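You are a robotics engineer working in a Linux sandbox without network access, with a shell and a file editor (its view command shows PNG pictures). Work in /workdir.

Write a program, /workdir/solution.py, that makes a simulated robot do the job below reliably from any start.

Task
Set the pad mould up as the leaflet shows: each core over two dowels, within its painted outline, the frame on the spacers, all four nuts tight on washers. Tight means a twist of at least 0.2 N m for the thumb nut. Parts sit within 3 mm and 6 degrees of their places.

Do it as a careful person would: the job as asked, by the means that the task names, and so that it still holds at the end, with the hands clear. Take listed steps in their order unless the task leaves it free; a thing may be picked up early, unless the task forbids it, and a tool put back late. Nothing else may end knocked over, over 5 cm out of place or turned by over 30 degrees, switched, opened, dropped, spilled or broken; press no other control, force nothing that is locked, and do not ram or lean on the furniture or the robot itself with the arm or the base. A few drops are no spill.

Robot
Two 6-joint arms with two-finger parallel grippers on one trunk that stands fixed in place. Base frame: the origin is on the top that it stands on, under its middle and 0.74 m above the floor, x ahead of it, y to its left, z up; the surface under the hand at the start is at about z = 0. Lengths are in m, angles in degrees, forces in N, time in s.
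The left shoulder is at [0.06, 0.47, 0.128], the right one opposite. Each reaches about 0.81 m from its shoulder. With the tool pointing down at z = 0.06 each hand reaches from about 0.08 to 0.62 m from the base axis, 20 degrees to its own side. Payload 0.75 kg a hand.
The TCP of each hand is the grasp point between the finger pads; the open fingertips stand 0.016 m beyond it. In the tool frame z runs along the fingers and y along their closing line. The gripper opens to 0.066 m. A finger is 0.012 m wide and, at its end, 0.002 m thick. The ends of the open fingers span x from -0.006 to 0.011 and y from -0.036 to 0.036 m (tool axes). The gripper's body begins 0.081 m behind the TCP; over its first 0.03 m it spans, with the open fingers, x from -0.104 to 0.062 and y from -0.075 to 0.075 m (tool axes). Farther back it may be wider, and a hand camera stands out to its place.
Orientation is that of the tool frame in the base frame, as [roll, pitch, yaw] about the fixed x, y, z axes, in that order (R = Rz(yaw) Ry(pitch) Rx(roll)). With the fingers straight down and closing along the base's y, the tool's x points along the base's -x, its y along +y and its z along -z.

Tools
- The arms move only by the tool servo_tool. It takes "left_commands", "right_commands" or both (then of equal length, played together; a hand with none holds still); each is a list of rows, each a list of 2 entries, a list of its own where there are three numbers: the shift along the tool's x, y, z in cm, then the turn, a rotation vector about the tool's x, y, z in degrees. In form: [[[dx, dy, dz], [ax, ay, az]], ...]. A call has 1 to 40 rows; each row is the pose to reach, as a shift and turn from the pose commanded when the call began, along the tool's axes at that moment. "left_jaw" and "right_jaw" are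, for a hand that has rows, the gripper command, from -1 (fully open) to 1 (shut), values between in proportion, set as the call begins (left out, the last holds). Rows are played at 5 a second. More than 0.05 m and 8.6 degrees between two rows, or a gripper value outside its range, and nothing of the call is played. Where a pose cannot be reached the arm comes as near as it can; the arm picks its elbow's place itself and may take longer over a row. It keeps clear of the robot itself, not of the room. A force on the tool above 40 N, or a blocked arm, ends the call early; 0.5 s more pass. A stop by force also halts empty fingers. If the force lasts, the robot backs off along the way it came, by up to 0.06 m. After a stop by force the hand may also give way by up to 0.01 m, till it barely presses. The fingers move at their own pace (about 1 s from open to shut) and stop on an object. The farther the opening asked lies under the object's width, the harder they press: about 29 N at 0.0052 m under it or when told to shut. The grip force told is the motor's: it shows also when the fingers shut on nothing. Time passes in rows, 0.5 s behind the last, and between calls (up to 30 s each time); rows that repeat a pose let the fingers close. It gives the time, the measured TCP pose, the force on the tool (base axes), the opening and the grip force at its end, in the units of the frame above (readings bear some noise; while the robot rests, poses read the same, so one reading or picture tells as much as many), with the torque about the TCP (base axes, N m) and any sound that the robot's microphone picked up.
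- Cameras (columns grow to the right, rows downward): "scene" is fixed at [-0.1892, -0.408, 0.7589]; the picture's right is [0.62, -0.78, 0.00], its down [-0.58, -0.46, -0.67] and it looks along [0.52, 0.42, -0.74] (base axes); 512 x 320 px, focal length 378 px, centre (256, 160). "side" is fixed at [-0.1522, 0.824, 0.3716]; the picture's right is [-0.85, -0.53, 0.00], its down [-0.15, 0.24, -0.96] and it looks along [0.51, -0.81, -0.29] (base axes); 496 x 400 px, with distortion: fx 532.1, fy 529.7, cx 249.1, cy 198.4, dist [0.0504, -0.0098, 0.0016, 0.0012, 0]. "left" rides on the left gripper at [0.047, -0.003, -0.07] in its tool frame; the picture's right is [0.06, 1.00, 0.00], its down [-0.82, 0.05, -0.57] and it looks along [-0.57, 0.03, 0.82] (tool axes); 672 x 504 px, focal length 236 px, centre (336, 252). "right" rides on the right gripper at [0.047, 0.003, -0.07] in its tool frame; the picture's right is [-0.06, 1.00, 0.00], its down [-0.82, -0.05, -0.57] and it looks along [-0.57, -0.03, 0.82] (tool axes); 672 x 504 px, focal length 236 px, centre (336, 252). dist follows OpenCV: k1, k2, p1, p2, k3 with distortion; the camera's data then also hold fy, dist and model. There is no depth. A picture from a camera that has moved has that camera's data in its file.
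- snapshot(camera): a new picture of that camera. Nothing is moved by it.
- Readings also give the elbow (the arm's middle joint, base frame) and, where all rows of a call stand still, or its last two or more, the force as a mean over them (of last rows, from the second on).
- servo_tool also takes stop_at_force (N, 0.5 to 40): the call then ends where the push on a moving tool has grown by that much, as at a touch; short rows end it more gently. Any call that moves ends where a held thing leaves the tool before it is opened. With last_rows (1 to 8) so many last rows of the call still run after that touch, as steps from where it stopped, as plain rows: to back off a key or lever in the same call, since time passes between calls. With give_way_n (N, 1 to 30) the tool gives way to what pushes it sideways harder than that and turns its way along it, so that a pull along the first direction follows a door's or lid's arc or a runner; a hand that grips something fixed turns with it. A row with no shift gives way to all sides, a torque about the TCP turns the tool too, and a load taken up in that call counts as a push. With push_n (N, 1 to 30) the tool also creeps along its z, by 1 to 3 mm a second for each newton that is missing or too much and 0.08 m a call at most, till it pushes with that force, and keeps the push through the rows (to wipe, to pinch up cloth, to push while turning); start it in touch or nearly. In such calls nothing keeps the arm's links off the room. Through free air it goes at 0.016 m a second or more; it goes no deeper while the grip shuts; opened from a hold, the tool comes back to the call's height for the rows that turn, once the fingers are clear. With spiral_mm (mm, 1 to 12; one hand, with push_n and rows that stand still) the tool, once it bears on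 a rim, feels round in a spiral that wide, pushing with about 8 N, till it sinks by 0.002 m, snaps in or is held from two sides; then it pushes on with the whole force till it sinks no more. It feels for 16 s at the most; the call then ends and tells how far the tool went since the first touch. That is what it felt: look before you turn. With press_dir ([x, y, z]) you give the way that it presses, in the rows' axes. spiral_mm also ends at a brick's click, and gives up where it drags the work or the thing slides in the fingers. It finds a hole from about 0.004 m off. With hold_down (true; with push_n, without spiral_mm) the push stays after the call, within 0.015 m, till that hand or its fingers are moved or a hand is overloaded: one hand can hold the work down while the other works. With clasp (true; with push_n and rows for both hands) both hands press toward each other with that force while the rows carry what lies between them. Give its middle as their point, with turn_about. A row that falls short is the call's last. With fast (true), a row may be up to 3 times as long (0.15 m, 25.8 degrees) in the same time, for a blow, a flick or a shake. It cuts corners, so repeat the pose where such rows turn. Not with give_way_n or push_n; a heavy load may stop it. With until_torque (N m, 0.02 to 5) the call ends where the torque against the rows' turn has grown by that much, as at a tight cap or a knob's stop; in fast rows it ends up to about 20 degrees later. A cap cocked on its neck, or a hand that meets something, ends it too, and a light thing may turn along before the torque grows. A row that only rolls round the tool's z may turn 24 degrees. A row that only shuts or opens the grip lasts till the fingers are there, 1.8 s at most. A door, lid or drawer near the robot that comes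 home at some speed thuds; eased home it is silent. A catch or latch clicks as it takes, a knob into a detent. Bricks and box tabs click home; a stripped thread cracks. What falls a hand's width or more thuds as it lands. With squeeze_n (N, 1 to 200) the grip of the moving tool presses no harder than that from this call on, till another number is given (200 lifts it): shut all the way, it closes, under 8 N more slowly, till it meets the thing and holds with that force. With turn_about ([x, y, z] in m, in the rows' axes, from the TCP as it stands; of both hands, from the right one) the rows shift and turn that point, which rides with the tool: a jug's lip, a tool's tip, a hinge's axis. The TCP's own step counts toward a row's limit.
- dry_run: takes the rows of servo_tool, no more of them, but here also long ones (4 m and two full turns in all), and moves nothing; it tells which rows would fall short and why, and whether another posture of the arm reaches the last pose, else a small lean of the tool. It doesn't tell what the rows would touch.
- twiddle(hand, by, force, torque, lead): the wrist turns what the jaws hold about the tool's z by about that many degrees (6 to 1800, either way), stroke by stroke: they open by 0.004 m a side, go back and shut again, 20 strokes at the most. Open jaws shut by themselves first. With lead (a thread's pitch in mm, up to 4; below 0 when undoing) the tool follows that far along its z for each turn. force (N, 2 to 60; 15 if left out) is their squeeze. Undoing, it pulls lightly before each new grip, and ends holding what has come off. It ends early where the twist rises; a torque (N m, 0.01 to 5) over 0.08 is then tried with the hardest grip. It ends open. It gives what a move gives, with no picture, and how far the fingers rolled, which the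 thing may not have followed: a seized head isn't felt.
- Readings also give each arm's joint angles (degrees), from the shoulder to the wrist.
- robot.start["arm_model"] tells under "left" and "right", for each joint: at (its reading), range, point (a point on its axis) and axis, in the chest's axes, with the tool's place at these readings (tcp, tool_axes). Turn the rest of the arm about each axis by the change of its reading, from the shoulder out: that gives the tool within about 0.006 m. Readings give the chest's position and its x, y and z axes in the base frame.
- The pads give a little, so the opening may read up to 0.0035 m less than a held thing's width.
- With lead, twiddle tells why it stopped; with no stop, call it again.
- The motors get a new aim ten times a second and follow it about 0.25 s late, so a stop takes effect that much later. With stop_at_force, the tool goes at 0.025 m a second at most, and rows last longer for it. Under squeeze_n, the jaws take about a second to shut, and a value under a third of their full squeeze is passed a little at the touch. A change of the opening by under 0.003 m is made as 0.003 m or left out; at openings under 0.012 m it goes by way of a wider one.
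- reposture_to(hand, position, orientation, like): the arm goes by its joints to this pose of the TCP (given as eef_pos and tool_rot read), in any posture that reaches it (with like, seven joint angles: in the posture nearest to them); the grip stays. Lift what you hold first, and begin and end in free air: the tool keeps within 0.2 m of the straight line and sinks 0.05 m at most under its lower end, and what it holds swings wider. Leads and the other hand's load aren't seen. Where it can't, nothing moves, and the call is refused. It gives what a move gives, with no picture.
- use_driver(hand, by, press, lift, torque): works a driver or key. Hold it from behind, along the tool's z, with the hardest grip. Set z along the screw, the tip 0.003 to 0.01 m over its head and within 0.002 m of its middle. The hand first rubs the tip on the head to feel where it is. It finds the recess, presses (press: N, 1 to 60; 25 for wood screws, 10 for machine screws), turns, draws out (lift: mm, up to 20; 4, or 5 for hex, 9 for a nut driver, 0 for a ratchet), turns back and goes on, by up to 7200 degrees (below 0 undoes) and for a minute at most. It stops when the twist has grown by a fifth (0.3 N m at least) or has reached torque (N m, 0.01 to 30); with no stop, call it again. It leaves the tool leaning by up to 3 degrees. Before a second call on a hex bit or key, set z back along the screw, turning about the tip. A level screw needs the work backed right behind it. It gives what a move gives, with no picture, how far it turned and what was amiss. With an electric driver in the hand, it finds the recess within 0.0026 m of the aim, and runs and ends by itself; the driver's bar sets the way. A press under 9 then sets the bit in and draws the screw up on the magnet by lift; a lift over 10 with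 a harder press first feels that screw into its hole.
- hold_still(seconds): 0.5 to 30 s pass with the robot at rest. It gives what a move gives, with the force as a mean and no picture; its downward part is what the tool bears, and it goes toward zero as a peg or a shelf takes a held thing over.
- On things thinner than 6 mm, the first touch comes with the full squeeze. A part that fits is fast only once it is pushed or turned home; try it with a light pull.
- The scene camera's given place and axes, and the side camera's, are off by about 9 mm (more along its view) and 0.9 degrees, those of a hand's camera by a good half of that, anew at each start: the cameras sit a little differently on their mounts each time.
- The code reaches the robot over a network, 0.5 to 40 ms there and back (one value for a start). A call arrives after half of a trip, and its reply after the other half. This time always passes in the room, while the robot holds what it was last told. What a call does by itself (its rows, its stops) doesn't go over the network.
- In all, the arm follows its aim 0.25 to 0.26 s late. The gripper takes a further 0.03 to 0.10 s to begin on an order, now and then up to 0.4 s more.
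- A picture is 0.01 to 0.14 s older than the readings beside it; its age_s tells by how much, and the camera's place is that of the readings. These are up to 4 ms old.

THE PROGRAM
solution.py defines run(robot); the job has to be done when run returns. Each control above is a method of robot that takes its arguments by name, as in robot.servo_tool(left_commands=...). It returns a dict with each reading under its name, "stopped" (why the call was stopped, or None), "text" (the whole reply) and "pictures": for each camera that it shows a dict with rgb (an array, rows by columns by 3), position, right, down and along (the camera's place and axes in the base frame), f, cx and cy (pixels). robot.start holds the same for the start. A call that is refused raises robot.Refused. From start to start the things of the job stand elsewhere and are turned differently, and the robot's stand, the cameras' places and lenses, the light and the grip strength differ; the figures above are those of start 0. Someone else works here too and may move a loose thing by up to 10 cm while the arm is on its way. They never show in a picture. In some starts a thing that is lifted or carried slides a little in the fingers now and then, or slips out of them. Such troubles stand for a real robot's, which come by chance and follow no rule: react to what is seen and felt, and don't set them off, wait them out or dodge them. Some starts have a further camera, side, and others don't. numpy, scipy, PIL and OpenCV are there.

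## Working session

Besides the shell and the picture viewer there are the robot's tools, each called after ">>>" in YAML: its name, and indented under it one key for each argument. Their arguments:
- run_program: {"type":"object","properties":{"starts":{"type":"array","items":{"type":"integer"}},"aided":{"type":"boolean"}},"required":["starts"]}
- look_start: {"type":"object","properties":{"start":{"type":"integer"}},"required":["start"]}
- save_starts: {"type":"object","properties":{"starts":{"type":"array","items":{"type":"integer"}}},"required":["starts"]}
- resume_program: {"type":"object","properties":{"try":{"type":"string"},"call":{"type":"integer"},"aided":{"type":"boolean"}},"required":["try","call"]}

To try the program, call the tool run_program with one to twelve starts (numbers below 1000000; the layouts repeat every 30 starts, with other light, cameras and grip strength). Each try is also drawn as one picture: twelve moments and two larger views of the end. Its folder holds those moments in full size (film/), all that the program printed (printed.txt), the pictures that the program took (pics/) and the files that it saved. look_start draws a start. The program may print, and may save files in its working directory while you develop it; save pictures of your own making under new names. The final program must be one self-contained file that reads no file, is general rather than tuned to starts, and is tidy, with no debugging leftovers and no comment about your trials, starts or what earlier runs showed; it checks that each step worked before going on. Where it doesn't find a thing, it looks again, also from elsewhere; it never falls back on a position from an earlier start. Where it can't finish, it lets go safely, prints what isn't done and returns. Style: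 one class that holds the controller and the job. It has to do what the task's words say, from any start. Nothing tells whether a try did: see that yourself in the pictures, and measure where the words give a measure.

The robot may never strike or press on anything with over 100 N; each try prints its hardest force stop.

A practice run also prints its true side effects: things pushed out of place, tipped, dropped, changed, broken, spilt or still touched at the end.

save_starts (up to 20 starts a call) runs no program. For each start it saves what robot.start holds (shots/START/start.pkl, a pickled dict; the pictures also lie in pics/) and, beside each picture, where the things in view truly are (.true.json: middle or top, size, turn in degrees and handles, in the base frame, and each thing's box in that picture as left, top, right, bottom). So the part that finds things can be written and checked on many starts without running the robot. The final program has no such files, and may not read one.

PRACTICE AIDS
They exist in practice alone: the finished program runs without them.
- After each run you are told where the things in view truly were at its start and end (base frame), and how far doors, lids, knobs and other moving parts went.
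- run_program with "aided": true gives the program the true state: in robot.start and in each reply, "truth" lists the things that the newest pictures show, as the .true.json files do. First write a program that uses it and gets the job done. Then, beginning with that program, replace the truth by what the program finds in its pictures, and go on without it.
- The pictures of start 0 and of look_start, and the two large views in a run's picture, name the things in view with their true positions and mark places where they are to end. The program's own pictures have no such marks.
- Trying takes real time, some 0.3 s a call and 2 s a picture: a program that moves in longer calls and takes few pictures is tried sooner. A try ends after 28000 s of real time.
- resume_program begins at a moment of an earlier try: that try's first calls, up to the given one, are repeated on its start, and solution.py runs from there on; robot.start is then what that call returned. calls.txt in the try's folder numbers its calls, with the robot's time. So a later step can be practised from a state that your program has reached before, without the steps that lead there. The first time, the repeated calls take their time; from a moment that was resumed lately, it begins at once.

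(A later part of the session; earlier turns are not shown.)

```bash
cd /workdir; cat src/c_things.py src/d_job.py
```

```text
# ---------------------------------------------------------------------------------- the things

PINCH = np.array([3, 0, 11]) * MM


def smooth_loop(points, n=96):
    loop = np.fft.irfft(np.fft.rfft(points, axis=0), n, axis=0) * n / len(points) * MM
    return np.c_[loop, np.zeros(n)]


def mirrored(loop):
    return loop[::-1] * [-1, 1, 1]


def widened(loop, margin):
    return loop + margin * np.cross(outline(loop)[:, 3:6], UP)


def solid(size, at=(0, 0, 0), round=False, flat=False):
    """A box or an upright cylinder, by its size and the middle of its bottom in mm. Things can lie on a flat one."""
    return Record(pose=pose((np.array(at) + UP * size[2] / 2) * MM), half=np.array(size) * MM / 2, round=round, flat=flat)


def new_kind(name, edges, solids, **more):
    """A kind of thing: its edges as seen from a place in its own axes, its solids, and spheres that fill them."""
    spheres = []
    for part in solids:
        r = part.half.min()
        steps = [np.linspace(r - half, half - r, 1 + int(np.ceil((half - r) / (8 * MM)))) for half in part.half]
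        spheres += [(*point, r) for point in moved(part.pose, np.array(np.meshgrid(*steps)).reshape(3, -1).T)]
    return Record(**{"round": False, "symmetries": np.eye(4)[None], **more},
                  name=name, edges=edges, solids=solids, spheres=np.array(spheres))


def grasps(holds, spins, pitches, pinch=PINCH):
    """Tool poses, in a thing's axes, that pinch it at one of the points given in mm."""
    return np.array([pose(np.array(hold) * MM, pointing(spin * DEG, pitch * DEG)) @ pose(-pinch)
                     for hold in holds for spin in spins for pitch in pitches])


def plate(name, size, edges, solids=(), **more):
    """A flat kind of thing. Its origin is the middle of its top face."""
    edges = np.vstack(edges)
    return new_kind(name, lambda eye: edges, [solid(size, (0, 0, -size[2]), flat=name != "leaflet"), *solids],
                    size=np.array(size) * MM, rise=size[2] * MM, **more)


def turned(name, profile, bore, holds, leans, coloured, pinch=PINCH):
    """A round kind of part, from radii and heights in mm. Its origin is its middle, z its axis.

    It is pinched at the heights in holds and may be found at these leans. coloured tells which
    colours can be its own.
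    """
    radius, rise = np.max(profile, 0)
    rims = [circle(UP * z * MM, r * MM, n=32) for r, z in profile]
    cloud = np.vstack(rims)[:, :3]

    def edges(eye):
        if not bore:
            # A solid steel pin mirrors its surroundings: it shows by its end, or as a bar on its shadow.
            if abs(eye[2]) > 0.55 * norm(eye):
                return circle(UP * np.sign(eye[2]) * (rise - 0.5) * MM, (radius - 0.5) * MM)
            return silhouette(cloud, eye, -BRIGHT, 40)
        found = [silhouette(cloud, eye, n=40)]
        for rim in (rims[0][::2], rims[-1][::2]):
            if (eye[2] - rim[0, 2]) * np.sign(rim[0, 2]) > 0.3 * norm(eye):
                found.append(rim[((eye - 2 * rim[:, :3])[:, :2] * rim[:, :2]).sum(1) > 0])
                found.append(circle(UP * rim[0, 2], bore * MM, n=12))
        return np.vstack(found)

    ends = [0, np.pi] if profile[0][0] == profile[-1][0] else [0]
    return new_kind(name, edges, [solid((2 * radius, 2 * radius, 2 * rise), (0, 0, -rise), True)], round=True,
                    radius=radius * MM, rise=rise * MM, width=2 * radius * MM, cloud=cloud, leans=np.array(leans) * DEG,
                    coloured=coloured, face=circle(UP * (rise - 1) * MM, (bore + radius) / 2 * MM, n=12)[:, :3],
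                    symmetries=np.array([pose(0 * UP, about(1, end) @ about(2, spin * DEG))
                                         for end in ends for spin in range(0, 360, 15)]),
                    grasps=grasps(np.outer(holds, UP), [0], range(-135, 136, 5), pinch))


def core(name, side):
    """A pad core. Its origin lies in its bottom face, between its holes."""
    foot, crown = widened(PAINTED, -1.6 * MM) - CORE_PLACE, np.array([-0.9, 11, 0]) * MM
    cloud = np.vstack([crown + (foot - crown) * scale + UP * z * MM for z, scale in (
        (0, 1), (18, 1), (23, 0.967), (27, 0.89), (30, 0.8), (33, 0.665), (35, 0.35), (36, 0.1))]) * [side, 1, 1]
    solids = [solid((size, size, height), (x * side, y, 0), True)
              for size, height, x, y in ((52, 33, 0, 22), (52, 33, 0, 2), (42, 30, 1.5, -17), (26, 26, 5, -37))]
    return new_kind(name, lambda eye: silhouette(cloud, eye, n=80), solids, rise=0, width=51 * MM, cloud=cloud,
                    grasps=grasps([(-0.6 * side, 11, 11)], [-90, 90], range(-35, 36, 5)))


def steely(r, g, b):
    return (np.abs(r - b) < 0.09 * (r + g + b)) & (2 * g - r - b < 0.08 * (r + g + b)) & (g > 65)


def black(r, g, b):
    return r + g + b < 190


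def brassy(r, g, b):
    return (r - b > 0.15 * (r + g + b)) & (g - b > 0.55 * (r - b))


PAINTED = smooth_loop([
    (-40.87, 51.59), (-51.47, 49.23), (-60.55, 43.46), (-67.71, 35.41), (-72.59, 25.85), (-75.11, 15.46),
    (-75.42, 4.79), (-73.87, -5.65), (-70.77, -15.81), (-66.44, -25.45), (-61.08, -34.43), (-54.75, -42.61),
    (-46.31, -49.89), (-37.21, -50.58), (-31.47, -42.2), (-28.58, -32.06), (-26.39, -21.92), (-24.43, -11.4),
    (-22.73, -0.97), (-21.38, 9.61), (-20.7, 20.09), (-21.22, 30.64), (-24.04, 40.77), (-30.74, 48.72)])
WINDOW = widened(PAINTED, 2 * MM)
CORE_PLACE = np.array([-47.5, 0.2, 0]) * MM
HOLES = np.array([(-47, 24, 0), (-45, -18, 0), (47, 24, 0), (45, -18, 0)]) * MM
STUDS = np.array([(-102, -50, 0), (102, 50, 0), (102, -50, 0), (-102, 50, 0)]) * MM
STUD_HEIGHT, PEG_HEIGHT = 35 * MM, 7 * MM
PEGS, CUPS = (np.array([(x, y, 0) for y in (-81.2, -27.1, 27.1, 81.2)]) * MM for x in (-32, 96.4))
GREEN = np.array([0.8, -0.8, 0])

BASE = plate("mould base", (240, 140, 22),
             [outline(loop + UP * 0.6 * MM, BRIGHT, 0.8 * MM) for loop in (PAINTED, mirrored(PAINTED))]
             + [rectangle((0.24, 0.14), 0)] + [circle(hole, 5.5 * MM, BRIGHT) for hole in HOLES],
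             [solid((8, 8, STUD_HEIGHT / MM), stud / MM, True) for stud in STUDS])
FRAME = plate("clamp frame", (240, 140, 6),
              [outline(WINDOW), outline(mirrored(WINDOW)), rectangle((0.24, 0.14), 0)] + [circle(stud, 4.8 * MM) for stud in STUDS],
              [solid((12, 50, 41))], width=12 * MM, grasps=grasps([(0, 0, 20)], [-90, 90], range(-30, 31, 5)))
RACK = plate("board of small parts", (270, 220, 8),
             [rectangle((0.27, 0.22), 0, GREEN)] + [circle(cup + UP * 10 * MM, r * MM, n=12) for cup in CUPS for r in (5.7, 9.8)],
             [solid((20, 20, 10), cup / MM, True) for cup in CUPS] + [solid((14, 14, 7), peg / MM, True) for peg in PEGS])
BOARD = plate("board of large parts", (270, 280, 8), [rectangle((0.27, 0.28), 0, GREEN)])
LEAFLET = plate("leaflet", (300, 420, 60), [rectangle((0.3, 0.42), 0, ANY, 0.01)])
CORES = core("left pad core", 1), core("right pad core", -1)
DOWEL = turned("dowel", [(4, -13.5), (5, -12.5), (5, 12.5), (4, 13.5)], 0, [8.5, 3], [0, 90], steely)
SPACER = turned("spacer", [(8.6, -6), (8.6, 6)], 4.4, [1.5], [0, 38, 90], black)
WASHER = turned("washer", [(11.6, -3), (11.6, 3)], 4.4, [1], [0, 25], steely)
NUT = turned("thumb nut", [(7.5, -7), (12.5, -3), (12.5, 7)], 4.2, [2], [0, 42, 90, 180], brassy, PINCH * [0.3, 1, 1])


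# ---------------------------------------------------------------------------------- the job

HOVER = 0.04
RELAY_COST = 3.5


class Trouble(Exception):
    """A step went wrong."""


class MouldSetter:
    """Drives both arms and does the job."""

    def __init__(self, robot):
        self.robot = robot
        self.left, self.right = self.arms = [self.new_arm(name) for name in ("left", "right")]
        self.read(robot.start)
        for arm in self.arms:
            arm.aim = forward(arm.q, arm.shoulder)
        self.marks, self.things = [], []
        self.base = self.frame = self.rack = self.board = None
        self.leaflet = Record(kind=LEAFLET, pose=self.leaning_leaflet(0.45, 0.1))
        self.fixtures = [solid((4000, 4000, 1000), (0, 0, -1000), flat=True), solid((120, 120, 600), (-10, 0, 0), True)]
        self.fixtures += [solid((width, width, height), (*arm.shoulder[:2] / MM, 0), True)
                          for arm in self.arms for width, height in ((225, 25), (130, 170))]

    def new_arm(self, name):
        start = self.robot.start
        return Record(name=name, side=1 if name == "left" else -1,
                      shoulder=np.add(start["arm_model"][name]["point"][1], start["chest position"]),
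                      mount=CAMERA_MOUNT[name], faults=np.zeros(len(FAULT_SPREAD)), load=None,
                      lag=np.c_[np.zeros(6), JOINT_PLAY], lag_spread=np.tile(np.diag([0.5, 0.1]) ** 2, (6, 1, 1)))

    # ------------------------------------------------------------------------------ moving

    def read(self, reply):
        self.reply = reply
        for arm in self.arms:
            axes = Rotation.from_euler("xyz", reply[arm.name + "_tool_rot"], degrees=True).as_matrix()
            arm.q = backward(pose(reply[arm.name + "_eef_pos"], axes), arm.shoulder)
            arm.width = reply[arm.name + "_width"]

    def tool(self, arm, q=None):
        return true_tool(arm.q if q is None else q, arm.shoulder, arm.faults)

    def joints(self, arm, T):
        return joints_for(T, arm.shoulder, arm.faults)

    def send(self, arm, aims, **options):
        """Plays commanded tool poses, one a row. Tells whether all of them ran."""
        for first in range(0, len(aims), 40):
            part = aims[first:first + 40]
            rows = (twist(inv(arm.aim) @ part).reshape(-1, 2, 3) * [[100], [1 / DEG]]).tolist()
            self.read(self.robot.servo_tool(**{arm.name + "_commands": rows}, **options))
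            arm.aim = part[-1]
            if self.reply["stopped"] or "out of reach" in self.reply["text"]:
                self.stop = self.reply["stopped"] or "out of reach"
                self.anchor(arm)
                return False
        return True

    def anchor(self, arm):
        """Makes the commanded pose known again, after a call that has changed it by itself."""
        arm.aim = forward(arm.q + arm.lag[:, 0], arm.shoulder)
        try:
            self.read(self.robot.reposture_to(
                hand=arm.name, position=arm.aim[:3, 3].tolist(), like=self.reply[arm.name + "_joint angles"],
                orientation=Rotation.from_matrix(arm.aim[:3, :3]).as_euler("xyz", degrees=True).tolist()))
        except self.robot.Refused:
            pass

    def drive(self, arm, path, press=0.0, rest=0):
        """Follows a path of joint angles, leading each joint by its sag and by its friction's play.

        press is a downward force that is built up along the way.
        """
        begin = arm.q
        steps = np.diff(path, axis=0, prepend=[begin])
        sense = np.clip(steps / (np.abs(steps).max(1, keepdims=True) + 1e-9)
                        * np.abs(path[-1] - begin).max() / (0.08 * DEG), -1, 1)
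        aims = path + arm.lag[:, 0] + arm.lag[:, 1] * sense
        if press:
            rise = (self.tool(arm, path[-1] + 1e-4 * np.eye(6))[:, 2, 3] - self.tool(arm, path[-1])[2, 3]) / 1e-4
            aims -= np.linspace(0, press, len(path) + 1)[1:, None] * rise / JOINT_STIFFNESS
        aims = forward(np.vstack([aims] + [aims[-1]] * rest), arm.shoulder)
        done = self.send(arm, aims)
        return done, begin

    def learn_lag(self, arm, begin, sense):
        """Updates each joint's sag and play from where a free move has left it."""
        travelled = (arm.q - begin) / DEG
        lag = backward(arm.aim, arm.shoulder) - arm.q
        for j in range(6):
            spread = arm.lag_spread[j]
            spread[0, 0] += min(0.03 + 0.03 * norm(travelled), 0.5) ** 2
            if abs(travelled[j]) > 0.15 and abs(sense[j]) > 0.5:
                h = np.array([1, np.sign(sense[j])])
                gain = spread @ h / (h @ spread @ h + min(0.06 + 0.01 * abs(travelled[j]), 0.2) ** 2)
                arm.lag[j] += gain * (lag[j] - h @ arm.lag[j])
                spread -= np.outer(gain, h @ spread)
            else:
                arm.lag[j, 0] = np.clip(arm.lag[j, 0], lag[j] - arm.lag[j, 1], lag[j] + arm.lag[j, 1])

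    def follow(self, arm, path, rest=0):
        """A move through free air."""
        done, begin = self.drive(arm, path, rest=rest)
        if not done:
            raise Trouble(f"the {arm.name} arm stopped: {self.stop}")
        self.learn_lag(arm, begin, np.sign(path[-1] - (path[-2] if len(path) > 1 else begin)))

    def paced(self, arm, path, speed):
        """Points along a path of joint angles, one a row, that start and end gently."""
        T = forward(path, arm.shoulder)
        hops = twist(inv(T[:-1]) @ T[1:])
        rows = np.maximum(norm(hops[:, :3], axis=1) / (0.2 * speed), norm(hops[:, 3:], axis=1) / (min(speed, 0.16) * 45 * DEG))
        rows = np.r_[0, np.cumsum(rows + 1e-9)]
        n = int(np.ceil(rows[-1] + min(rows[-1], 2)))
        beat = np.minimum(np.minimum(np.arange(n) + 1, n - np.arange(n)), 2) - 0.5
        beat = np.minimum(beat, 1) * np.where(np.arange(n) == n - 1, 0.6, 1)
        at = np.cumsum(beat) / beat.sum() * rows[-1]
        return np.stack([np.interp(at, rows, joint) for joint in path.T], 1)

    def straight(self, arm, goal):
        """Joint angles along the straight line from the tool to a pose."""
        T = self.tool(arm)
        return self.joints(arm, T @ step(np.linspace(0, 1, 12)[:, None] * twist(inv(T) @ goal)))

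    def glide(self, arm, goal, speed=0.08, rest=0):
        self.follow(arm, self.paced(arm, self.straight(arm, goal), speed), rest)

    def settle(self, arm, goal, tolerance=0.6 * MM, point=(0, 0, 0), tries=5):
        """Nudges the arm till a point of the tool is level with its place at the goal. Gives the miss."""
        for k in range(tries + 1):
            miss = moved(self.tool(arm), point) - moved(goal, point)
            if k == tries or (norm(miss[:2]) < tolerance and abs(miss[2]) < 2 * tolerance):
                return miss
            self.glide(arm, goal, 0.02, rest=1)

    def grip(self, arm, width, **options):
        jaw = {arm.name + "_jaw": float(np.clip(1 - 2 * width / FULL_OPEN, -1, 1))}
        self.send(arm, arm.aim[None], **jaw, **options)

    def obstacles(self, ignore=()):
        """The solids of everything known that isn't in a hand."""
        skipped = [*ignore, self.left.load, self.right.load]
        return self.fixtures + [Record(pose=thing.pose @ part.pose, half=part.half, round=part.round, flat=part.flat)
                                for thing in [self.leaflet, *self.things] if not any(thing is other for other in skipped)
                                for part in thing.kind.solids]

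    def spheres(self, arm):
        """The hand and its load, as spheres in the tool's axes."""
        spheres = hand_spheres(arm.width)
        if arm.load:
            spheres = np.vstack([spheres, np.c_[moved(arm.held, arm.load.kind.spheres[:, :3]), arm.load.kind.spheres[:, 3]]])
        return spheres

    def clearance(self, T, spheres, blocks):
        """The least gap between spheres that ride with the tool, at each pose T, and the blocks."""
        centres = moved(T, spheres[:, :3])
        low, high = centres.min((0, 1)) - 0.08, centres.max((0, 1)) + 0.08
        gap = np.full(len(T), 0.04)
        for solid in blocks:
            extent = np.abs(solid.pose[:3, :3]) @ solid.half
            if (solid.pose[:3, 3] + extent > low).all() and (solid.pose[:3, 3] - extent < high).all():
                gap = np.minimum(gap, (distance_to(solid, centres) - spheres[:, 3]).min(1))
        return gap

    def travel(self, arm, goal, speed=0.16, width=None):
        """Goes to a pose by the lowest arch that keeps the hand and its load clear of everything."""
        if width is not None and abs(arm.width - width) > 2 * MM:
            self.grip(arm, width)
        end, spheres, blocks = self.joints(arm, goal), self.spheres(arm), self.obstacles()
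        s, options = np.linspace(0, 1, 41), []
        for height in (0, 0.03, 0.06, 0.1, 0.15):
            ramp = 0.25 if height else 0
            across = np.clip((s - 0.6 * ramp) / (1 - 1.2 * ramp), 0, 1)
            path = arm.q + across[:, None] * (end - arm.q)
            arch = height * np.minimum(np.minimum(s, 1 - s) / 0.25, 1)
            T = forward(path, arm.shoulder)
            span = norm(T[:, :3, 3] - HAND * T[:, :3, 2] - arm.shoulder, axis=1)
            tip = arch / span * np.clip((span - 0.3) / 0.2, 0, 1)
            rest = arch / FOREARM * np.clip((0.5 - span) / 0.2, 0, 1)
            path[1:-1] = limited(path + np.c_[0 * s, -tip, -rest, 0 * s, tip + rest, 0 * s])[1:-1]
            gap = self.clearance(self.tool(arm, path), spheres, blocks)
            wanted = np.minimum(np.minimum(gap[0] - 2 * MM + 0.05 * s, gap[-1] - 2 * MM + 0.05 * (1 - s)), 0.022)
            options.append(((gap - wanted).min(), path))
            if options[-1][0] >= 0:
                break
        self.follow(arm, self.paced(arm, max(options, key=lambda option: option[0])[1], speed), rest=1)

    def park(self, arm):
        self.travel(arm, pose([0.37, arm.side * 0.41, 0.16], pointing(0, 0)))

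    # ------------------------------------------------------------------------------ looking

    def view_of(self, arm, picture):
        view = Record(arm=arm, q=arm.q, width=arm.width, rgb=picture["rgb"], linear=LINEAR[picture["rgb"]],
                      f=picture["f"], centre=np.array([picture["cx"], picture["cy"]]) - 0.5)
        return self.placed(view)

    def placed(self, view):
        view.camera = self.tool(view.arm, view.q) @ view.arm.mount
        view.free = unhidden(view, view.arm.mount, view.width)
        return view

    def look(self, arm):
        return self.view_of(arm, self.robot.snapshot(camera=arm.name)["pictures"][arm.name])

    def facing(self, arm, point, distance, axes):
        """Tool poses with these axes that show the point in the free part of the picture."""
        ray = arm.mount[:3, :3] @ unit(np.array([0, -0.58, 1]))
        return pose(point - axes @ (arm.mount[:3, 3] + distance * ray), axes)

    def find_mount(self, arm, views):
        """Finds where the camera sits on the hand, from the outline of the open fingers."""
        nominal = CAMERA_MOUNT[arm.name]
        edges = finger_edges(FULL_OPEN)
        edges[:, :3], edges[:, 3:6] = moved(inv(nominal), edges[:, :3]), edges[:, 3:6] @ nominal[:3, :3]
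        rgb = np.mean([view.rgb for view in views], 0).astype(np.uint8)
        view = Record(rgb=rgb, linear=LINEAR[rgb], f=views[0].f, centre=views[0].centre, camera=np.eye(4),
                      free=np.pad(np.ones(np.array(rgb.shape[:2]) - 8, bool), 4))
        shade = cv2.GaussianBlur(np.minimum(view.linear.mean(2) ** (1 / GAMMA), 0.3), (0, 0), 2)
        shifts, few = np.mgrid[-16:17, -16:17, -16:17].reshape(3, -1).T[::2] * MM, edges[::3]
        normals = unit(project(view, few[:, :3] + 1e-4 * few[:, 3:6])[0] - project(view, few[:, :3])[0])[:, ::-1] * [-1, 1]
        pixels = project(view, few[:, :3] + shifts[:, None])[0]
        score = (sample(shade, pixels + 3 * normals) - sample(shade, pixels - 3 * normals)).sum(1)
        fits = []
        for _ in range(4):
            shift = shifts[np.argmax(score)]
            score[norm(shifts - shift, axis=1) < 4 * MM] = -np.inf
            fits.append(fit([view], lambda eye: edges, pose(shift), [5 * MM] * 3 + [0.5 * DEG] * 3, (6, 4, 3, 2, 2)))
        arm.mount = nominal @ inv(max(fits, key=lambda found: found.score).pose)

    def mark(self, view, thing, found):
        """Notes a sighting of a level thing, for the arms' calibration."""
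        spread = inv(found.information + np.diag([1e2] * 3 + [1] * 3)) * 0.3 + np.diag([0.4 * MM] * 3 + [0.1 * DEG] * 3) ** 2
        self.marks.append(Record(arm=view.arm, q=view.q, thing=thing, seen=inv(view.camera) @ found.pose,
                                 weight=inv(np.linalg.cholesky(spread))))

    def calibrate(self):
        """Fits the faults of both arms' readings, and the places of the things sighted, to the sightings."""
        things = list({id(mark.thing): mark.thing for mark in self.marks}.values())
        n, sets = len(FAULT_SPREAD), []
        for k, arm in enumerate(self.arms):
            marks = [mark for mark in self.marks if mark.arm is arm]
            if marks:
                sets.append((k, arm, np.array([m.q for m in marks]), np.array([arm.mount @ m.seen for m in marks]),
                             np.array([m.weight for m in marks]),
                             [[thing is m.thing for thing in things].index(True) for m in marks]))

        def places(x):
            x = x[2 * n:].reshape(-1, 3) * 0.01
            return pose(np.c_[x[:, :2], [thing.pose[2, 3] for thing in things]], about(2, x[:, 2] * 10))

        def misfit(x):
            T, misses = places(x), [x[:2 * n], (x - start)[2 * n:] * 0.05]
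            for k, arm, q, seen, weight, index in sets:
                tool = true_tool(q, arm.shoulder, x[k * n:k * n + n] * FAULT_SPREAD)
                miss = (weight @ twist(inv(tool @ seen) @ T[index])[..., None])[..., 0]
                misses.append((miss / (1 + (miss ** 2).sum(1, keepdims=True) / 50) ** 0.4).ravel())
            return np.concatenate(misses)

        start = np.concatenate([arm.faults / FAULT_SPREAD for arm in self.arms]
                               + [[*thing.pose[:2, 3] / 0.01, heading(thing.pose) * 10] for thing in things])
        x = least_squares(misfit, start, method="lm", ftol=1e-4).x
        for k, arm in enumerate(self.arms):
            arm.faults = x[k * n:k * n + n] * FAULT_SPREAD
        for thing, T in zip(things, places(x)):
            thing.pose = T
```

```bash
cd /workdir; cat src/e_find.py src/f_plan.py src/g_handle.py
```

```text
    def surfaces(self, ignore=None, margin=0.0):
        """The solids on whose tops things can lie, widened by a margin."""
        return [Record(pose=part.pose, half=part.half + [margin, margin, 0], round=False)
                for part in self.obstacles([ignore]) if part.flat]

    def ground(self, points, margin=0.0, ignore=None):
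        """The height of the highest flat top within margin of the points."""
        height = np.zeros(np.shape(points)[:-1])
        for top in self.surfaces(ignore, margin):
            over = (np.abs(moved(inv(top.pose), points)[..., :2]) < top.half[:2]).all(-1)
            height = np.maximum(height, over * (top.pose[2, 3] + top.half[2]))
        return height

    def fit_large(self, views, kind, T, loose=False):
        """Fits a large level thing near T. Its score tells how well the views, one by one, show it there."""
        spread = [0.03] * 3 + [0.2] * 3 if loose else [0.01, 0.01, 2 * MM, 0.005, 0.005, 0.1]
        found = fit(views, kind.edges, T, spread, (12, 8, 5, 3, 2) if len(views) == 1 else (12, 8, 5))
        fits = [fit([view], kind.edges, found.pose, [2 * MM] * 3 + [0.005] * 3, (4, 2)) for view in views]
        found.score = sum(one.score * one.total for one in fits) / (found.total + 40)
        return found

    def search_large(self, views, kind, z, region, loose=False):
        """The best fit of a large thing that lies level, with its origin at height z, within the region."""
        margin = norm(kind.edges(UP)[:, :2], axis=1).max()
        size = max(margin / 50, 1.5 * MM) * (1.3 if loose else 1)
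        poses = [flat(0, 0, z, yaw) for yaw in np.arange(0, 2 * np.pi, 2.5 * size / margin)]
        poses = EdgeMap(views, region, margin, size, 1.2).search(kind.edges, poses, 8, margin / 5)
        best = max((self.fit_large(views, kind, T, loose) for T in poses), key=lambda found: found.score, default=None)
        if best:
            others = [self.fit_large(views, kind, best.pose @ flat(0, 0, 0, k * np.pi / 2), loose) for k in (1, 2, 3)]
            best = max([best] + others, key=lambda found: found.score)
            return best if best.score > 0.4 else None

    def sight(self, view, thing, loose=False):
        """Finds a level thing near its known pose in one view, and notes that for the calibration."""
        if thing.kind.round:
            found = fit([view], thing.kind.edges, thing.pose, [2 * MM] * 3 + [0] * 3, (4, 2))
            good = found.count > 14 and found.share > 0.7
            found.information[:3, :3] *= 0.5
            found.information[3:] = found.information[:, 3:] = 0
        else:
            spread = [0.03] * 3 + [0.2] * 3 if loose else [5 * MM, 5 * MM, 4 * MM, 0.015, 0.015, 0.03]
            found = fit([view], thing.kind.edges, thing.pose, spread, (8, 5, 3, 2))
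            if loose and (found.count < 100 or found.share < 0.75):
                region = np.repeat(thing.pose[:2, 3], 2) + np.array([-1, 1, -1, 1]) * 0.08
                found = self.search_large([view], thing.kind, thing.pose[2, 3], region, True) or found
            good = found.count > 60 and found.share > 0.65
        if good:
            self.mark(view, thing, found)
        return good

    def add(self, kind, T):
        self.things.append(Record(kind=kind, pose=T, placed=False, failed=[]))
        return self.things[-1]

    def add_large(self, views, kind, z, region, loose=False):
        found = self.search_large(views, kind, z, region, loose)
        if found:
            return self.add(kind, flat(*found.pose[:2, 3], z, heading(found.pose)))

    def leaning_leaflet(self, x, y):
        return pose([x, y, 7 * MM], about(1, -60 * DEG)) @ pose([LEAFLET.size[0] / 2, 0, 0])

    def find_leaflet(self, views):
        """Fits the leaflet, which leans behind the base, so that the hands can keep off it."""
        views = sorted(views, key=lambda view: -view.camera[0, 2])[:3]
        fits = [fit(views, LEAFLET.edges, self.leaning_leaflet(x, y), [0.01, 0.03, 0.02, 0.05, 0.02, 0.05], (20, 12, 6, 3))
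                for x in np.arange(0.44, 0.6, 0.025) for y in np.arange(0.02, 0.2, 0.035)]
        best = max(fits, key=lambda found: found.count)
        if best.share > 0.4:
            self.leaflet.pose = best.pose

    def resting_poses(self, kind, z):
        """The ways in which a round part may rest on a top at height z."""
        poses = []
        for lean in kind.leans:
            yaws = np.arange(0, 180 if kind is not NUT and lean > 1.5 else 360, 20) if np.sin(lean) > 0.1 else [0]
            height = z + kind.radius * np.sin(lean) + kind.rise * abs(np.cos(lean))
            poses += [pose(UP * height, about(2, yaw * DEG) @ about(1, lean)) for yaw in yaws]
        return poses

    def fit_part(self, views, kind, T, slack=4 * MM):
        """Fits a round part near T. Its score tells how well each view shows it there, colour included."""
        def colour(T):
            colours = np.concatenate([sample(view.rgb, project(view, moved(T, kind.face))[0][None])[0] for view in views])
            return min(kind.coloured(*colours.T.astype(float)).mean() / 0.7, 1)

        views = [view for view in views if in_sight(view, *project(view, moved(T, kind.cloud))).mean() > 0.6]
        views = sorted(views, key=lambda view: norm(view.camera[:3, 3] - T[:3, 3]))[:6]
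        if not views or colour(T) < 0.4:
            return Record(pose=T, score=0)
        lean = np.arccos(min(abs(T[2, 2]), 1))
        spread = ([slack, slack, 0, 0, 0, 0] if lean < 3 * DEG else [0, slack, slack, 0.3, 0, 0] if lean > 87 * DEG
                  else [slack] * 3 + [0.3, 0.3, 0])
        found = fit(views, kind.edges, T, spread, (6, 4, 3))
        scores = [fit([view], kind.edges, found.pose, [0.6 * MM] * 3 + [0] * 3, (2,)).score for view in views]
        found.score = np.sum(scores) / (len(views) + 0.5) * colour(found.pose) * (1 if 0 in spread[:3] else 0.88)
        return found

    def search_parts(self, views, region, kinds):
        """Adds round parts that the views show within the region, till there are four of each kind."""
        edge_map = EdgeMap(views, region, 0.02, MM, 0.6)
        low, high = self.ground(edge_map.places, -0.012), self.ground(edge_map.places, 0.012)
        heights = {*np.unique(low), *np.unique(high)}
        for kind in kinds:
            wanted = 4 - sum(thing.kind is kind for thing in self.things)
            if not wanted:
                continue
            free = np.ones(low.shape, np.uint8)
            for part in self.obstacles():
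                if part.round and not (kind is WASHER and part.half[0] < 8 * MM):
                    middle = (part.pose[:2, 3] - edge_map.places[0, 0, :2]) / MM
                    cv2.circle(free, middle.astype(int).tolist(), int(min(part.half[0], 2 * part.half[2]) / MM + 3), 0, -1)
            free &= (moved(inv(self.leaflet.pose), edge_map.places)[..., 2] > 0) | (
                np.abs(moved(inv(self.leaflet.pose), edge_map.places)[..., 1]) > LEAFLET.size[1] / 2)
            lift = PEG_HEIGHT if kind is WASHER else 0

            def allowed(T):
                bottom = moved(T, kind.cloud)[:, 2].min()
                return free * (bottom > low - 2 * MM) * (bottom < high + lift + 2 * MM)

            poses = [T for z in heights | {RACK.size[2] + lift} for T in self.resting_poses(kind, z)]
            fits = [self.fit_part(views, kind, T) for lean in kind.leans for T in edge_map.search(
                kind.edges, [T for T in poses if abs(T[2, 2] - np.cos(lean)) < 0.01], 20, 0.8 * kind.radius, allowed)]
            for found in sorted(fits, key=lambda found: -found.score):
                gap = min(distance_to(part, found.pose[:3, 3]) for part in self.obstacles())
                if wanted and found.score > 0.25 and gap > 2 * MM:
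                    self.add(kind, levelled(found.pose)).score = found.score
                    wanted -= 1

    def vantage(self, arm, point, distance):
        """Takes the hand's camera to where it looks down on a point, if the arm can get there."""
        yaw, tilt = np.array(np.meshgrid(np.arange(0, 360, 15), np.arange(-40, 41, 10))).reshape(2, -1) * DEG
        poses = self.facing(arm, point, distance, pointing(yaw, tilt))
        q = self.joints(arm, poses)
        good = within_reach(q, 2 * DEG) & (self.clearance(poses, self.spheres(arm), self.obstacles()) > 0.025)
        if good.any():
            self.travel(arm, poses[np.argmin(np.abs(tilt - 10 * DEG) + 0.1 * norm(q - arm.q, axis=1) + 0.1 * np.abs(q[:, 5]) + 9 * ~good)])
        return good.any()

    def survey(self, arm, xs, ys, distance):
        """Views of a grid of points on the table."""
        points = [np.array([x, y, 0.01]) for k, y in enumerate(ys) for x in xs[::(-1) ** k]]
        return [self.look(arm) for point in points if self.vantage(arm, point, distance)]

    def tour(self, arm, count):
        """Looks at the base from postures that differ widely, to calibrate the arm."""
        yaw, tilt, side = np.array(np.meshgrid(np.arange(0, 360, 20), [-30, -15, 0, 15, 30], [-22, 0, 22])).reshape(3, -1) * DEG
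        axes = pointing(yaw, tilt) @ about(0, side)
        poses = np.concatenate([self.facing(arm, self.base.pose[:3, 3], d, axes) for d in (0.2, 0.26)])
        q = self.joints(arm, poses)
        good = within_reach(q, 4 * DEG) & (q[:, 2] > 36 * DEG) & (q[:, 4] > 30 * DEG) & (np.abs(q[:, 5]) < 125 * DEG)
        good &= self.clearance(poses, hand_spheres(FULL_OPEN), self.obstacles()) > 0.035
        poses, q = poses[good], q[good] * [2, 2, 1.5, 1, 1, 0.6]
        chosen = [int(np.argmax(poses[:, 2, 3] - 0.5 * poses[:, 2, 2] - 0.1 * np.abs(q[:, 5])))]
        while len(chosen) < count:
            chosen.append(int(np.argmax(norm(q[:, None] - q[chosen], axis=2).min(1))))
        here, views = chosen[0], []
        while chosen:
            here = min(chosen, key=lambda k: norm(q[k] - q[here]))
            chosen.remove(here)
            self.travel(arm, poses[here])
            views.append(self.look(arm))
            if self.sight(views[-1], self.base, sum(mark.arm is arm for mark in self.marks) < 4):
                self.calibrate()
        return views

    def refresh(self, views, things):
        """Improves the calibration by the flat things in these views, and places the views anew."""
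        for view in views:
            for thing in things:
                if thing:
                    self.sight(view, thing)
        self.calibrate()
        return [self.placed(view) for view in views]

    def find_base(self, arm):
        for x, y in (0.28, 0.08), (0.2, 0.18), (0.36, 0.18), (0.24, 0), (0.3, 0.3):
            if self.vantage(arm, np.array([x, y, 0]), 0.3):
                view = self.look(arm)
                self.base = self.add_large([view], BASE, BASE.size[2], (0.05, 0.55, -0.2, 0.35), True)
                if self.base and self.sight(view, self.base, True):
                    return self.calibrate()
                self.things.clear()
        raise Trouble("the mould base wasn't found")

    def get_bearings(self):
        first = [self.view_of(arm, self.robot.start["pictures"][arm.name]) for arm in self.arms]
        for view in first:
            self.find_mount(view.arm, [view])
        self.park(self.right)
        self.find_base(self.left)
        views = self.tour(self.left, 8)
        self.find_mount(self.left, views + first[:1])
        self.find_leaflet(self.refresh(views, []))
        self.tag = "large"
        views = self.survey(self.left, [0.16, 0.26, 0.36, 0.46], [0.24, 0.36, 0.48], 0.24)
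        self.park(self.left)
        self.board = self.add_large(views, BOARD, BOARD.rise, (0.15, 0.55, 0.15, 0.6))
        self.frame = self.add_large(views, FRAME, BOARD.rise + FRAME.rise, (0.1, 0.6, 0.1, 0.65))
        views = self.refresh(views, [self.base, self.board, self.frame])
        self.cores = [self.add_large(views, kind, BOARD.rise, (0.1, 0.6, 0.1, 0.65)) for kind in CORES]
        self.tag = "tour"
        views = self.tour(self.right, 8)
        self.find_mount(self.right, views + first[1:])
        self.calibrate()
        self.tag = "parts"
        views = self.survey(self.right, [0.26, 0.4], [-0.12, -0.3], 0.28)
        self.rack = self.add_large(views, RACK, RACK.rise, (0.15, 0.55, -0.45, 0))
        self.refresh(views, [self.rack])
        x, y = self.rack.pose[:2, 3]
        views = self.survey(self.right, x + np.arange(-0.26, 0.15, 0.08), y + np.array([0.115, 0, -0.115]), 0.19)
        views = self.refresh(views, [self.rack, self.base])
        self.search_parts(views, (0.02, x + 0.2, y - 0.26, y + 0.24), [NUT, WASHER, SPACER, DOWEL])
        self.refresh(views, [thing for thing in self.things if thing.kind.round and thing.pose[2, 2] > 0.999])

    # ------------------------------------------------------------------------------ planning

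    def opening(self, kind):
        return min(kind.width + (9 if kind.round else 16) * MM, FULL_OPEN)

    def stances(self, arm, thing, T, holds, blocks=None):
        """For a thing at pose T and each hold on it: the cost of the best tool pose, and that pose.

        The pose is raised a little where the fingertips would meet the top below them.
        """
        poses = (T @ thing.kind.symmetries)[:, None] @ holds
        tilt = np.arccos(np.clip(-poses[..., 2, 2], -1, 1))
        cost = np.full(tilt.shape, np.inf)
        good = (tilt < 57 * DEG) & (np.abs(poses[..., 2, 1]) < 0.14)
        low, high = self.joints(arm, poses[good]), self.joints(arm, shifted(poses[good], UP * HOVER))
        fair = within_reach(low, 1 * DEG) & within_reach(high) & (np.abs(low - high).max(1) < 35 * DEG)
        good[good] = fair
        if good.any():
            hand, tops, P = hand_spheres(self.opening(thing.kind)), self.surfaces(thing, 1.5 * MM), poses[good]
            tips = hand[:, 2] > 0
            lift = np.clip(0.7 * MM - self.clearance(P, hand[tips], tops), 0, 3.5 * MM)
            P = shifted(P, UP * lift[:, None])
            blocks = [part for part in self.obstacles([thing]) if not part.flat]
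            gap = np.minimum(np.minimum(self.clearance(P, hand[~tips], tops), self.clearance(P, hand, blocks)),
                             self.clearance(shifted(P, UP * 0.012), hand, blocks))
            strain = np.maximum(8 * DEG - np.minimum(low - JOINT_LOW, JOINT_HIGH - low)[fair].min(1), 0) / (8 * DEG)
            cost[good] = np.where((gap > 1.5 * MM) & (self.clearance(P, hand[tips], tops) > 0.3 * MM),
                                  (tilt[good] / (20 * DEG)) ** 2 + 4 * np.exp(-gap / (5 * MM)) + 2 * strain ** 2
                                  + 0.2 * lift / MM + 0.1 * low[fair, 5] ** 2, np.inf)
            poses[good] = P
        return cost, poses

    def spots(self, thing, arm):
        """Roomy, flat places within the arm's reach at which the thing can be set down."""
        x, y = np.meshgrid(np.arange(0.19, 0.48, 0.01), np.arange(-0.36, 0.5, 0.01))
        points = np.c_[x.ravel(), y.ravel(), 0 * x.ravel()]
        size = norm(thing.kind.spheres[:, :2], axis=1).max() + thing.kind.spheres[0, 3]
        points[:, 2] = self.ground(points, size + 6 * MM, thing)
        good = (points[:, 2] == self.ground(points, -size - 6 * MM, thing)) & (norm(points - arm.shoulder, axis=1) < 0.63)
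        good &= norm(points[:, None] - moved(self.base.pose, HOLES), axis=2).min(1) > size + 0.015
        if self.frame is not thing and not self.frame.placed:
            good &= distance_to(FRAME.solids[0], moved(inv(self.frame.pose), points)) > size
        room = np.min([distance_to(part, points + UP * 5 * MM) for part in self.obstacles([thing]) if not part.flat], 0) - size
        worth = np.where(good & (room > 0.012), np.minimum(room, 0.035) - 0.05 * np.abs(points[:, 1]) - 0.2 * points[:, 2], -np.inf)
        chosen = []
        while len(chosen) < 20 and np.isfinite(worth.max()):
            chosen.append(points[np.argmax(worth)])
            worth[norm(points - chosen[-1], axis=1) < 0.035 + 0.15 * abs(chosen[-1][1])] = -np.inf
        return chosen

    def rests(self, thing, arm, lying):
        """Poses in which the thing can be set down, standing or lying."""
        kind, spots = thing.kind, self.spots(thing, arm)
        yaws = np.arange(0, 360, 45) * DEG
        if not kind.round:
            return [flat(*(spot + UP * kind.rise), yaw) for spot in spots[::3] for yaw in yaws]
        if lying:
            return [pose(spot + UP * kind.radius, about(2, yaw) @ about(1, np.pi / 2)) for spot in spots[::4] for yaw in yaws]
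        return [pose(spot + UP * kind.rise) for spot in spots]

    def relay(self, arm, thing, holds, costs, goal_costs):
        """The best way to set the thing down, from one of these holds, so that it can go on from there.

        Gives the cost, the number of the hold and the thing's pose.
        """
        kind, best = thing.kind, (np.inf, 0, None)
        fair = np.flatnonzero(np.isfinite(costs))
        # From a hold that lets it stand up, it can also be handed on once more.
        further = np.where(kind.grasps[:, 2, 2] < -0.6, 4 * RELAY_COST, np.inf)
        for lying in (False, True) if len(fair) else ():
            for T in self.rests(thing, arm, lying):
                there = costs[fair] + self.stances(arm, thing, T, holds[fair])[0].min(0) + RELAY_COST
                for other, onward in zip(self.arms, goal_costs):
                    onward = np.minimum(onward, further) if lying else onward
                    useful = there.min() + onward < min(best[0], there.min() + onward.min() + 8)
                    if useful.any():
                        cost = there.min() + (self.stances(other, thing, T, kind.grasps[useful])[0].min(0) + onward[useful]).min()
                        best = min(best, (cost, fair[np.argmin(there)], T), key=lambda option: option[0])
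            if np.isfinite(best[0]):
                break
        return best

    def goal_costs(self, thing, goal):
        """For each arm and each hold, the cost of putting the thing in its place."""
        return [self.goal_stances(arm, thing, goal, thing.kind.grasps)[0].min(0) for arm in self.arms]

    def goal_stances(self, arm, thing, goal, holds):
        """As stances, at a place of the mould; poses from which the camera sees more of the base cost less."""
        cost, poses = self.stances(arm, thing, goal.pose, holds)
        outward = unit((goal.pose - self.base.pose)[:3, 3] * [1, 1, 0])
        if thing.kind.round:
            cost = cost + 0.5 * (1 + poses[..., :3, 0] @ outward) + np.where(np.isin(np.arange(len(cost)), np.arange(24)), 0, np.inf)[:, None]
        return cost, poses

    def plan(self, things, goal):
        """Which of the things to take with which arm, by which tool pose, and where to bring it."""
        goal_costs, options, picks = self.goal_costs(things[0], goal), [], []
        for thing in things:
            for arm, onward in zip(self.arms, goal_costs):
                cost, poses = self.stances(arm, thing, thing.pose, thing.kind.grasps)
                for name, T in thing.failed:
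                    cost += 6 * (name == arm.name) * np.exp(-norm((poses - T)[..., :3, :3], axis=(2, 3)) / 0.5)
                poses, cost = poses[cost.argmin(0), np.arange(cost.shape[1])], cost.min(0)
                options.append(((cost + onward).min(), arm, thing, poses[np.argmin(cost + onward)], None))
                picks.append((cost.min() + 5 * (1 - abs(thing.pose[2, 2])), arm, thing, poses, cost))
        for least, arm, thing, poses, cost in sorted(picks, key=lambda pick: pick[0]):
            if least + RELAY_COST + np.min(goal_costs) + 1 < min(option[0] for option in options):
                total, k, rest = self.relay(arm, thing, thing.kind.grasps, cost, goal_costs)
                options.append((total, arm, thing, poses[k], rest))
                if np.isfinite(total):
                    break
        cost, *best = min(options, key=lambda option: option[0])
        if not np.isfinite(cost):
            raise Trouble(f"no hand can bring a {things[0].kind.name} to its place")
        return best

    # ------------------------------------------------------------------------------ handling

    def lower(self, arm, goal, heights, point=(0, 0, 0), speed=0.04):
        """Comes down on a pose in stages, so that the joints' lag is learnt on the way."""
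        for height in heights:
            self.glide(arm, shifted(goal, UP * height), speed, rest=1)
        return self.settle(arm, shifted(goal, UP * heights[-1]), point=point)

    def rise(self, arm, height, speed=0.06):
        q = limited(self.straight(arm, shifted(self.tool(arm), UP * height)))
        self.follow(arm, self.paced(arm, q, speed), rest=1)

    def relocate(self, view, thing):
        """Finds the thing anew, close to where it should be, in one view."""
        kind = thing.kind
        if kind.round:
            found = self.fit_part([view], kind, thing.pose, 3 * MM)
            good = found.score > 0.2
        else:
            found = fit([view], kind.edges, thing.pose, [5 * MM, 5 * MM, 1 * MM, 0.003, 0.003, 0.05], (8, 5, 3, 2))
            good = found.score > 0.3
        self.note('relocate', kind.name, '%.2f' % found.score, (found.pose - thing.pose)[:3, 3] / MM)
        return found.pose if good else None

    def pick(self, arm, thing, grasp):
        """Takes the thing up by this tool pose. Tells whether the hand holds it."""
        kind, hold = thing.kind, inv(thing.pose) @ grasp
        self.bring_in(arm)
        self.travel(arm, shifted(grasp, UP * HOVER), width=FULL_OPEN)
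        T = self.relocate(self.look(arm), thing)
        if T is None:
            return False
        grasp = T @ hold
        self.grip(arm, self.opening(kind))
        top = moved(T, kind.spheres[:, :3])[:, 2].max() + kind.spheres[:, 3].max() + 3 * MM
        clear = max(top - moved(grasp, [3 * MM, 0, 0.016])[2], 6 * MM)
        self.lower(arm, grasp, [clear + 8 * MM, clear], PINCH)
        self.glide(arm, grasp, 0.03, rest=1)
        self.note('at grasp', (moved(self.tool(arm), PINCH) - moved(grasp, PINCH)) / MM)
        self.grip(arm, 0)
        self.note('width', arm.width / MM)
        if not -4 * MM < arm.width - kind.width < 2.5 * MM:
            self.grip(arm, self.opening(kind))
            self.rise(arm, HOVER)
            return False
        arm.load, arm.held = thing, self.centred(kind, inv(self.tool(arm)) @ T)
        self.rise(arm, HOVER)
        return self.check_load(arm, self.look(arm))

    def centred(self, kind, held):
        """The pose in the hand after the jaws have squared and centred the thing."""
        axis = 2 if kind.round else 1
        middle = moved(held, moved(kind.grasps[0], PINCH))
        square = turn(np.cross(held[:3, axis], unit(held[:3, axis] * [1, 0, 1])))
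        return pose(middle * [1, 0, 1], square) @ pose(-middle) @ held

    def check_load(self, arm, view):
        """Measures how the thing sits in the hand."""
        kind, tool = arm.load.kind, self.tool(arm, view.q)
        edges = lambda eye: reposed(kind.edges(moved(inv(local), eye)), local)
        middle = pose(PINCH)
        local = inv(middle) @ arm.held
        found = fit([view], edges, tool @ middle, [1.5 * MM, 0.3 * MM, 1 * MM, 0.005, 0.05, 0.005], (6, 4, 2))
        self.note('in hand', '%.2f' % found.score, twist(inv(tool @ middle) @ found.pose) / [MM, MM, MM, DEG, DEG, DEG], 'w %.1f' % (arm.width / MM))
        self.shown(view, [(tool @ arm.held, kind.edges), (found.pose @ local, kind.edges)])
        return True

    def bring_in(self, arm):
        """Parks the other arm, if it is out."""
        other = self.left if arm is self.right else self.right
        if other.side * self.tool(other)[1, 3] < 0.3:
            self.park(other)

    def let_go(self, arm, T):
        thing = arm.load
        self.grip(arm, self.opening(thing.kind))
        arm.load, thing.pose, thing.failed = None, T, []
        self.rise(arm, HOVER)

    def set_down(self, arm, rest):
        thing = arm.load
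        cost, poses = self.stances(arm, thing, rest, inv(arm.held)[None])
        goal = poses[np.argmin(cost), 0]
        self.travel(arm, shifted(goal, UP * HOVER))
        self.check_load(arm, self.look(arm))
        self.lower(arm, goal, [0.012, 4 * MM])
        self.drive(arm, self.paced(arm, self.straight(arm, shifted(goal, -UP * 0.5 * MM)), 0.015), rest=1)
        T = self.tool(arm) @ arm.held
        self.let_go(arm, shifted(rest, (T - rest)[:3, 3] * [1, 1, 0]))

    def mount_edges(self):
        """The edges of the mould, as far as it is built, in the base's axes."""
        tops = np.vstack([circle(stud + UP * STUD_HEIGHT, 3.2 * MM, n=10) for stud in STUDS])
        if self.frame.placed:
            return np.vstack([reposed(FRAME.edges(UP), inv(self.base.pose) @ self.frame.pose), tops])
        return np.vstack([BASE.edges(UP), tops])

    def insert(self, arm, goal):
        """Puts the held thing in its place."""
        thing = arm.load
        cost, poses = self.goal_stances(arm, thing, goal, inv(arm.held)[None])
        k = np.argmin(cost)
        seat, stance = goal.pose @ thing.kind.symmetries[k], poses[k, 0]
        spare = (stance - seat @ inv(arm.held))[2, 3]
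        self.travel(arm, self.tool(arm, limited(self.joints(arm, shifted(stance, UP * (goal.depth + 0.045))))))
        view, edges = self.look(arm), self.mount_edges()
        found = fit([view], lambda eye: edges, self.base.pose, [2 * MM, 2 * MM, 1.5 * MM, 0.005, 0.005, 0.01], (6, 4, 2))
        seat = found.pose @ inv(self.base.pose) @ seat
        self.note('mould %d %.2f' % (found.count, found.share), (seat - goal.pose)[:3, 3] / MM)
        self.shown(view, [(found.pose, edges)])
        self.check_load(arm, view)
        stance, tip = seat @ inv(arm.held), moved(arm.held, -UP * thing.kind.rise)
        miss = self.lower(arm, stance, goal.depth + np.array([0.02, 8 * MM, 2.5 * MM]), tip)
        self.note('over', miss / MM)
        self.shown(self.look(arm), [(found.pose, edges), (self.tool(arm) @ arm.held, thing.kind.edges)])
        return stance, spare

    def sink(self, arm, stance, height, press=0.0):
        """Moves down to this height over the stance. Gives the height reached."""
        self.drive(arm, self.paced(arm, self.straight(arm, shifted(stance, UP * height)), 0.02), press, rest=1)
        self.note('sink', '%.1f' % (height / MM), (self.tool(arm) - stance)[:3, 3] / MM, self.reply[arm.name + '_wrist_force'])
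        return (self.tool(arm) - stance)[2, 3]
```

```bash
cd /workdir; ls runs/013_start1 runs/013_start1/film | head -40; cat dev/tr.py dev/ld.py dev/vw.py; tail -5 runs/013_start1/calls.txt; cat runs/013_start23/printed.txt | tail
```

```text
runs/013_start1:
calls.txt
film
film.png
log.pkl
notes.txt
pics
printed.txt
s0.pkl
solution.py

runs/013_start1/film:
00_0s.png
01_15s.png
02_28s.png
03_44s.png
04_56s.png
05_68s.png
06_78s.png
07_95s.png
08_113s.png
09_129s.png
10_146s.png
11_159s.png
import pickle, numpy as np, json
def truth(s):
    d=pickle.load(open(f'/workdir/shots/{s}/start.pkl','rb')); th={}
    for c in d['pictures']:
        for t in json.load(open(f'/workdir/shots/{s}/pics/000_{c}.true.json'))['things']: th[(t['name'],tuple(t['centre']))]=t
    return d,list(th.values())
from dbg import *; from vw import grid, plot
def load(run):
    L=pickle.load(open(f'/workdir/runs/{run}/log.pkl','rb')); V=[]
    arms={h:Record(name=h,**a) for h,a in L['arms'].items()}
    for i,e in enumerate(L['views']):
        a=arms[e['h']]; rgb=cv2.imdecode(e['png'],1)
        v=Record(arm=a,q=e['q'],width=e['width'],rgb=rgb,linear=LINEAR[rgb],f=236.2,centre=np.array([335.5,251.5]),tag=e['tag'],truth=e['truth'],index=i,n=e['n'])
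        v.camera=true_tool(v.q,a.shoulder,a.faults)@a.mount; v.free=unhidden(v,a.mount,v.width); V.append(v)
    return L,V
def rect(v,T,xr,yr,res,z=0,gam=.7,lines=.01):
    x,y=np.meshgrid(np.arange(*xr,res),np.arange(yr[1],yr[0],-res)); p,d=project(v,moved(T,np.dstack([x,y,0*x+z])))
    im=cv2.remap(v.rgb,p.astype('f4'),None,cv2.INTER_CUBIC); im=(255*(im/255)**gam).astype(np.uint8)
    if lines:
      for a in np.arange(np.ceil(xr[0]/lines)*lines,xr[1],lines):
        for b in np.arange(np.ceil(yr[0]/lines)*lines,yr[1],lines):
            cv2.circle(im,(int(round((a-xr[0])/res)),int(round((yr[1]-b)/res))),1 if abs(a)>1e-6 and abs(b)>1e-6 else 2,(255,0,0),-1)
    return im
def overlay(v,items,s=2,box=None,gam=.8):
    im=cv2.resize((255*(v.rgb/255)**gam).astype(np.uint8),None,fx=s,fy=s,interpolation=cv2.INTER_CUBIC)
    for k,(T,E) in enumerate(items):
        if callable(E): E=E((inv(T)@v.camera)[:3,3])
        p,d=project(v,moved(T,E[:,:3]))
        for u in p[(d>.01)&(np.abs(p).max(1)<2000)]: cv2.circle(im,tuple(np.round((u+.5)*s-.5).astype(int)),1 if s>2 else 0,[(255,0,0),(0,255,255),(255,255,0),(255,0,255)][k%4],-1)
    if box is not None:
        c,r=box; c=np.round(project(v,np.array(c))[0]*s).astype(int); im=cv2.getRectSubPix(im,(2*r*s,2*r*s),tuple(map(float,c)))
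    return im
class Fake:
    def __init__(s): s.start=pickle.load(open('/workdir/shots/0/start.pkl','rb'))
def rebuild(run):
    L,V=load(run); J=MouldSetter(Fake())
    for a in J.arms: a.faults=L['arms'][a.name]['faults']; a.mount=L['arms'][a.name]['mount']
    for v in V: v.arm=getattr(J,v.arm.name)
    J.base=J.add(BASE,L['base']); J.leaflet.pose=L['leaflet']
    J.marks=[Record(arm=getattr(J,m['h']),q=m['q'],thing=J.base,seen=m['seen'],weight=m['weight']) for m in L['marks'] if m['name']=='mould base']
    return J,L,V
def mosaic(V,region,z=.012,res=.001,things=()):
    x,y=np.meshgrid(np.arange(region[1],region[0],-res),np.arange(region[3],region[2],-res),indexing='ij'); X=np.dstack([x,y,0*x+z]); acc=0;w=1e-30
    for v in V:
        p,d=project(v,X); r=X-v.camera[:3,3]; k=(in_sight(v,p,d)*(np.maximum(-unit(r)[...,2],0)/norm(r,axis=2)*.2)**12)[...,None]
        acc=acc+k*sample(v.rgb,p); w=w+k
    M=(acc/w).astype(np.uint8)
    for t in things:
        c=(int((region[3]-t.pose[1,3])/res),int((region[1]-t.pose[0,3])/res)); cv2.putText(M,t.kind.name[0],(c[0]+8,c[1]-8),0,.5,(255,0,0)); cv2.circle(M,c,1,(255,0,0),-1)
    return M
import pickle, numpy as np, cv2
from PIL import Image
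def load(run): return pickle.load(open(f'/workdir/runs/{run}/log.pkl','rb'))
def pics(run,cam=None,tag=None): return [e for e in load(run)['log'] if e['kind']=='pic' and cam in(None,e['cam']) and tag in (None,e['tag'])]
def grid(ims,n,f='t',scale=1,labels=None):
    ims=[cv2.resize(np.ascontiguousarray(i),None,fx=scale,fy=scale,interpolation=cv2.INTER_CUBIC if scale>1 else cv2.INTER_AREA) for i in ims]
    H=max(i.shape[0] for i in ims);W=max(i.shape[1] for i in ims)
    ims=[np.ascontiguousarray(np.pad(i if i.ndim==3 else np.dstack([i]*3),((0,H-i.shape[0]),(0,W-i.shape[1]),(0,0)))) for i in ims]
    for k,i in enumerate(ims): cv2.putText(i,str(labels[k] if labels else k),(3,14),0,0.5,(255,0,0),1)
    while len(ims)%n: ims.append(ims[0]*0)
    Image.fromarray(np.vstack([np.hstack(ims[i:i+n]) for i in range(0,len(ims),n)])).save(f'/workdir/v/{f}.png')
def plot(series,W=430,H=330,title=''):
    im=np.full((H,W,3),255,np.uint8); X=np.concatenate([s[0] for s in series]);Y=np.concatenate([s[1] for s in series])
    x0,x1,y0,y1=X.min(),X.max()+1e-9,Y.min(),Y.max()+1e-9
    f=lambda x,y:(int(45+(x-x0)/(x1-x0)*(W-55)),int(H-25-(y-y0)/(y1-y0)*(H-50)))
    for y in np.linspace(y0,y1,5): cv2.line(im,f(x0,y),f(x1,y),(225,225,225)); cv2.putText(im,'%.2f'%y,(0,f(x0,y)[1]+4),0,.38,(0,0,0))
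    for x in np.linspace(x0,x1,5): cv2.line(im,f(x,y0),f(x,y1),(225,225,225)); cv2.putText(im,'%.2f'%x,(f(x,y0)[0]-22,H-8),0,.38,(0,0,0))
    for s,c in zip(series,[(200,0,0),(0,140,0),(0,0,220),(180,120,0),(150,0,150),(0,150,150)]*9):
        P=[f(a,b) for a,b in zip(s[0],s[1])]
        for p in P: cv2.circle(im,p,2,c,-1)
        if len(s)<3:
            for a,b in zip(P,P[1:]): cv2.line(im,a,b,c)
    cv2.putText(im,title,(60,14),0,.45,(0,0,0)); return im
100 155.7 s snapshot
101 157.4 s servo_tool
102 157.4 s snapshot
103 159.2 s servo_tool
104 159.2 s snapshot
calls 104 sim 148.9 real 95 in calls 63
```

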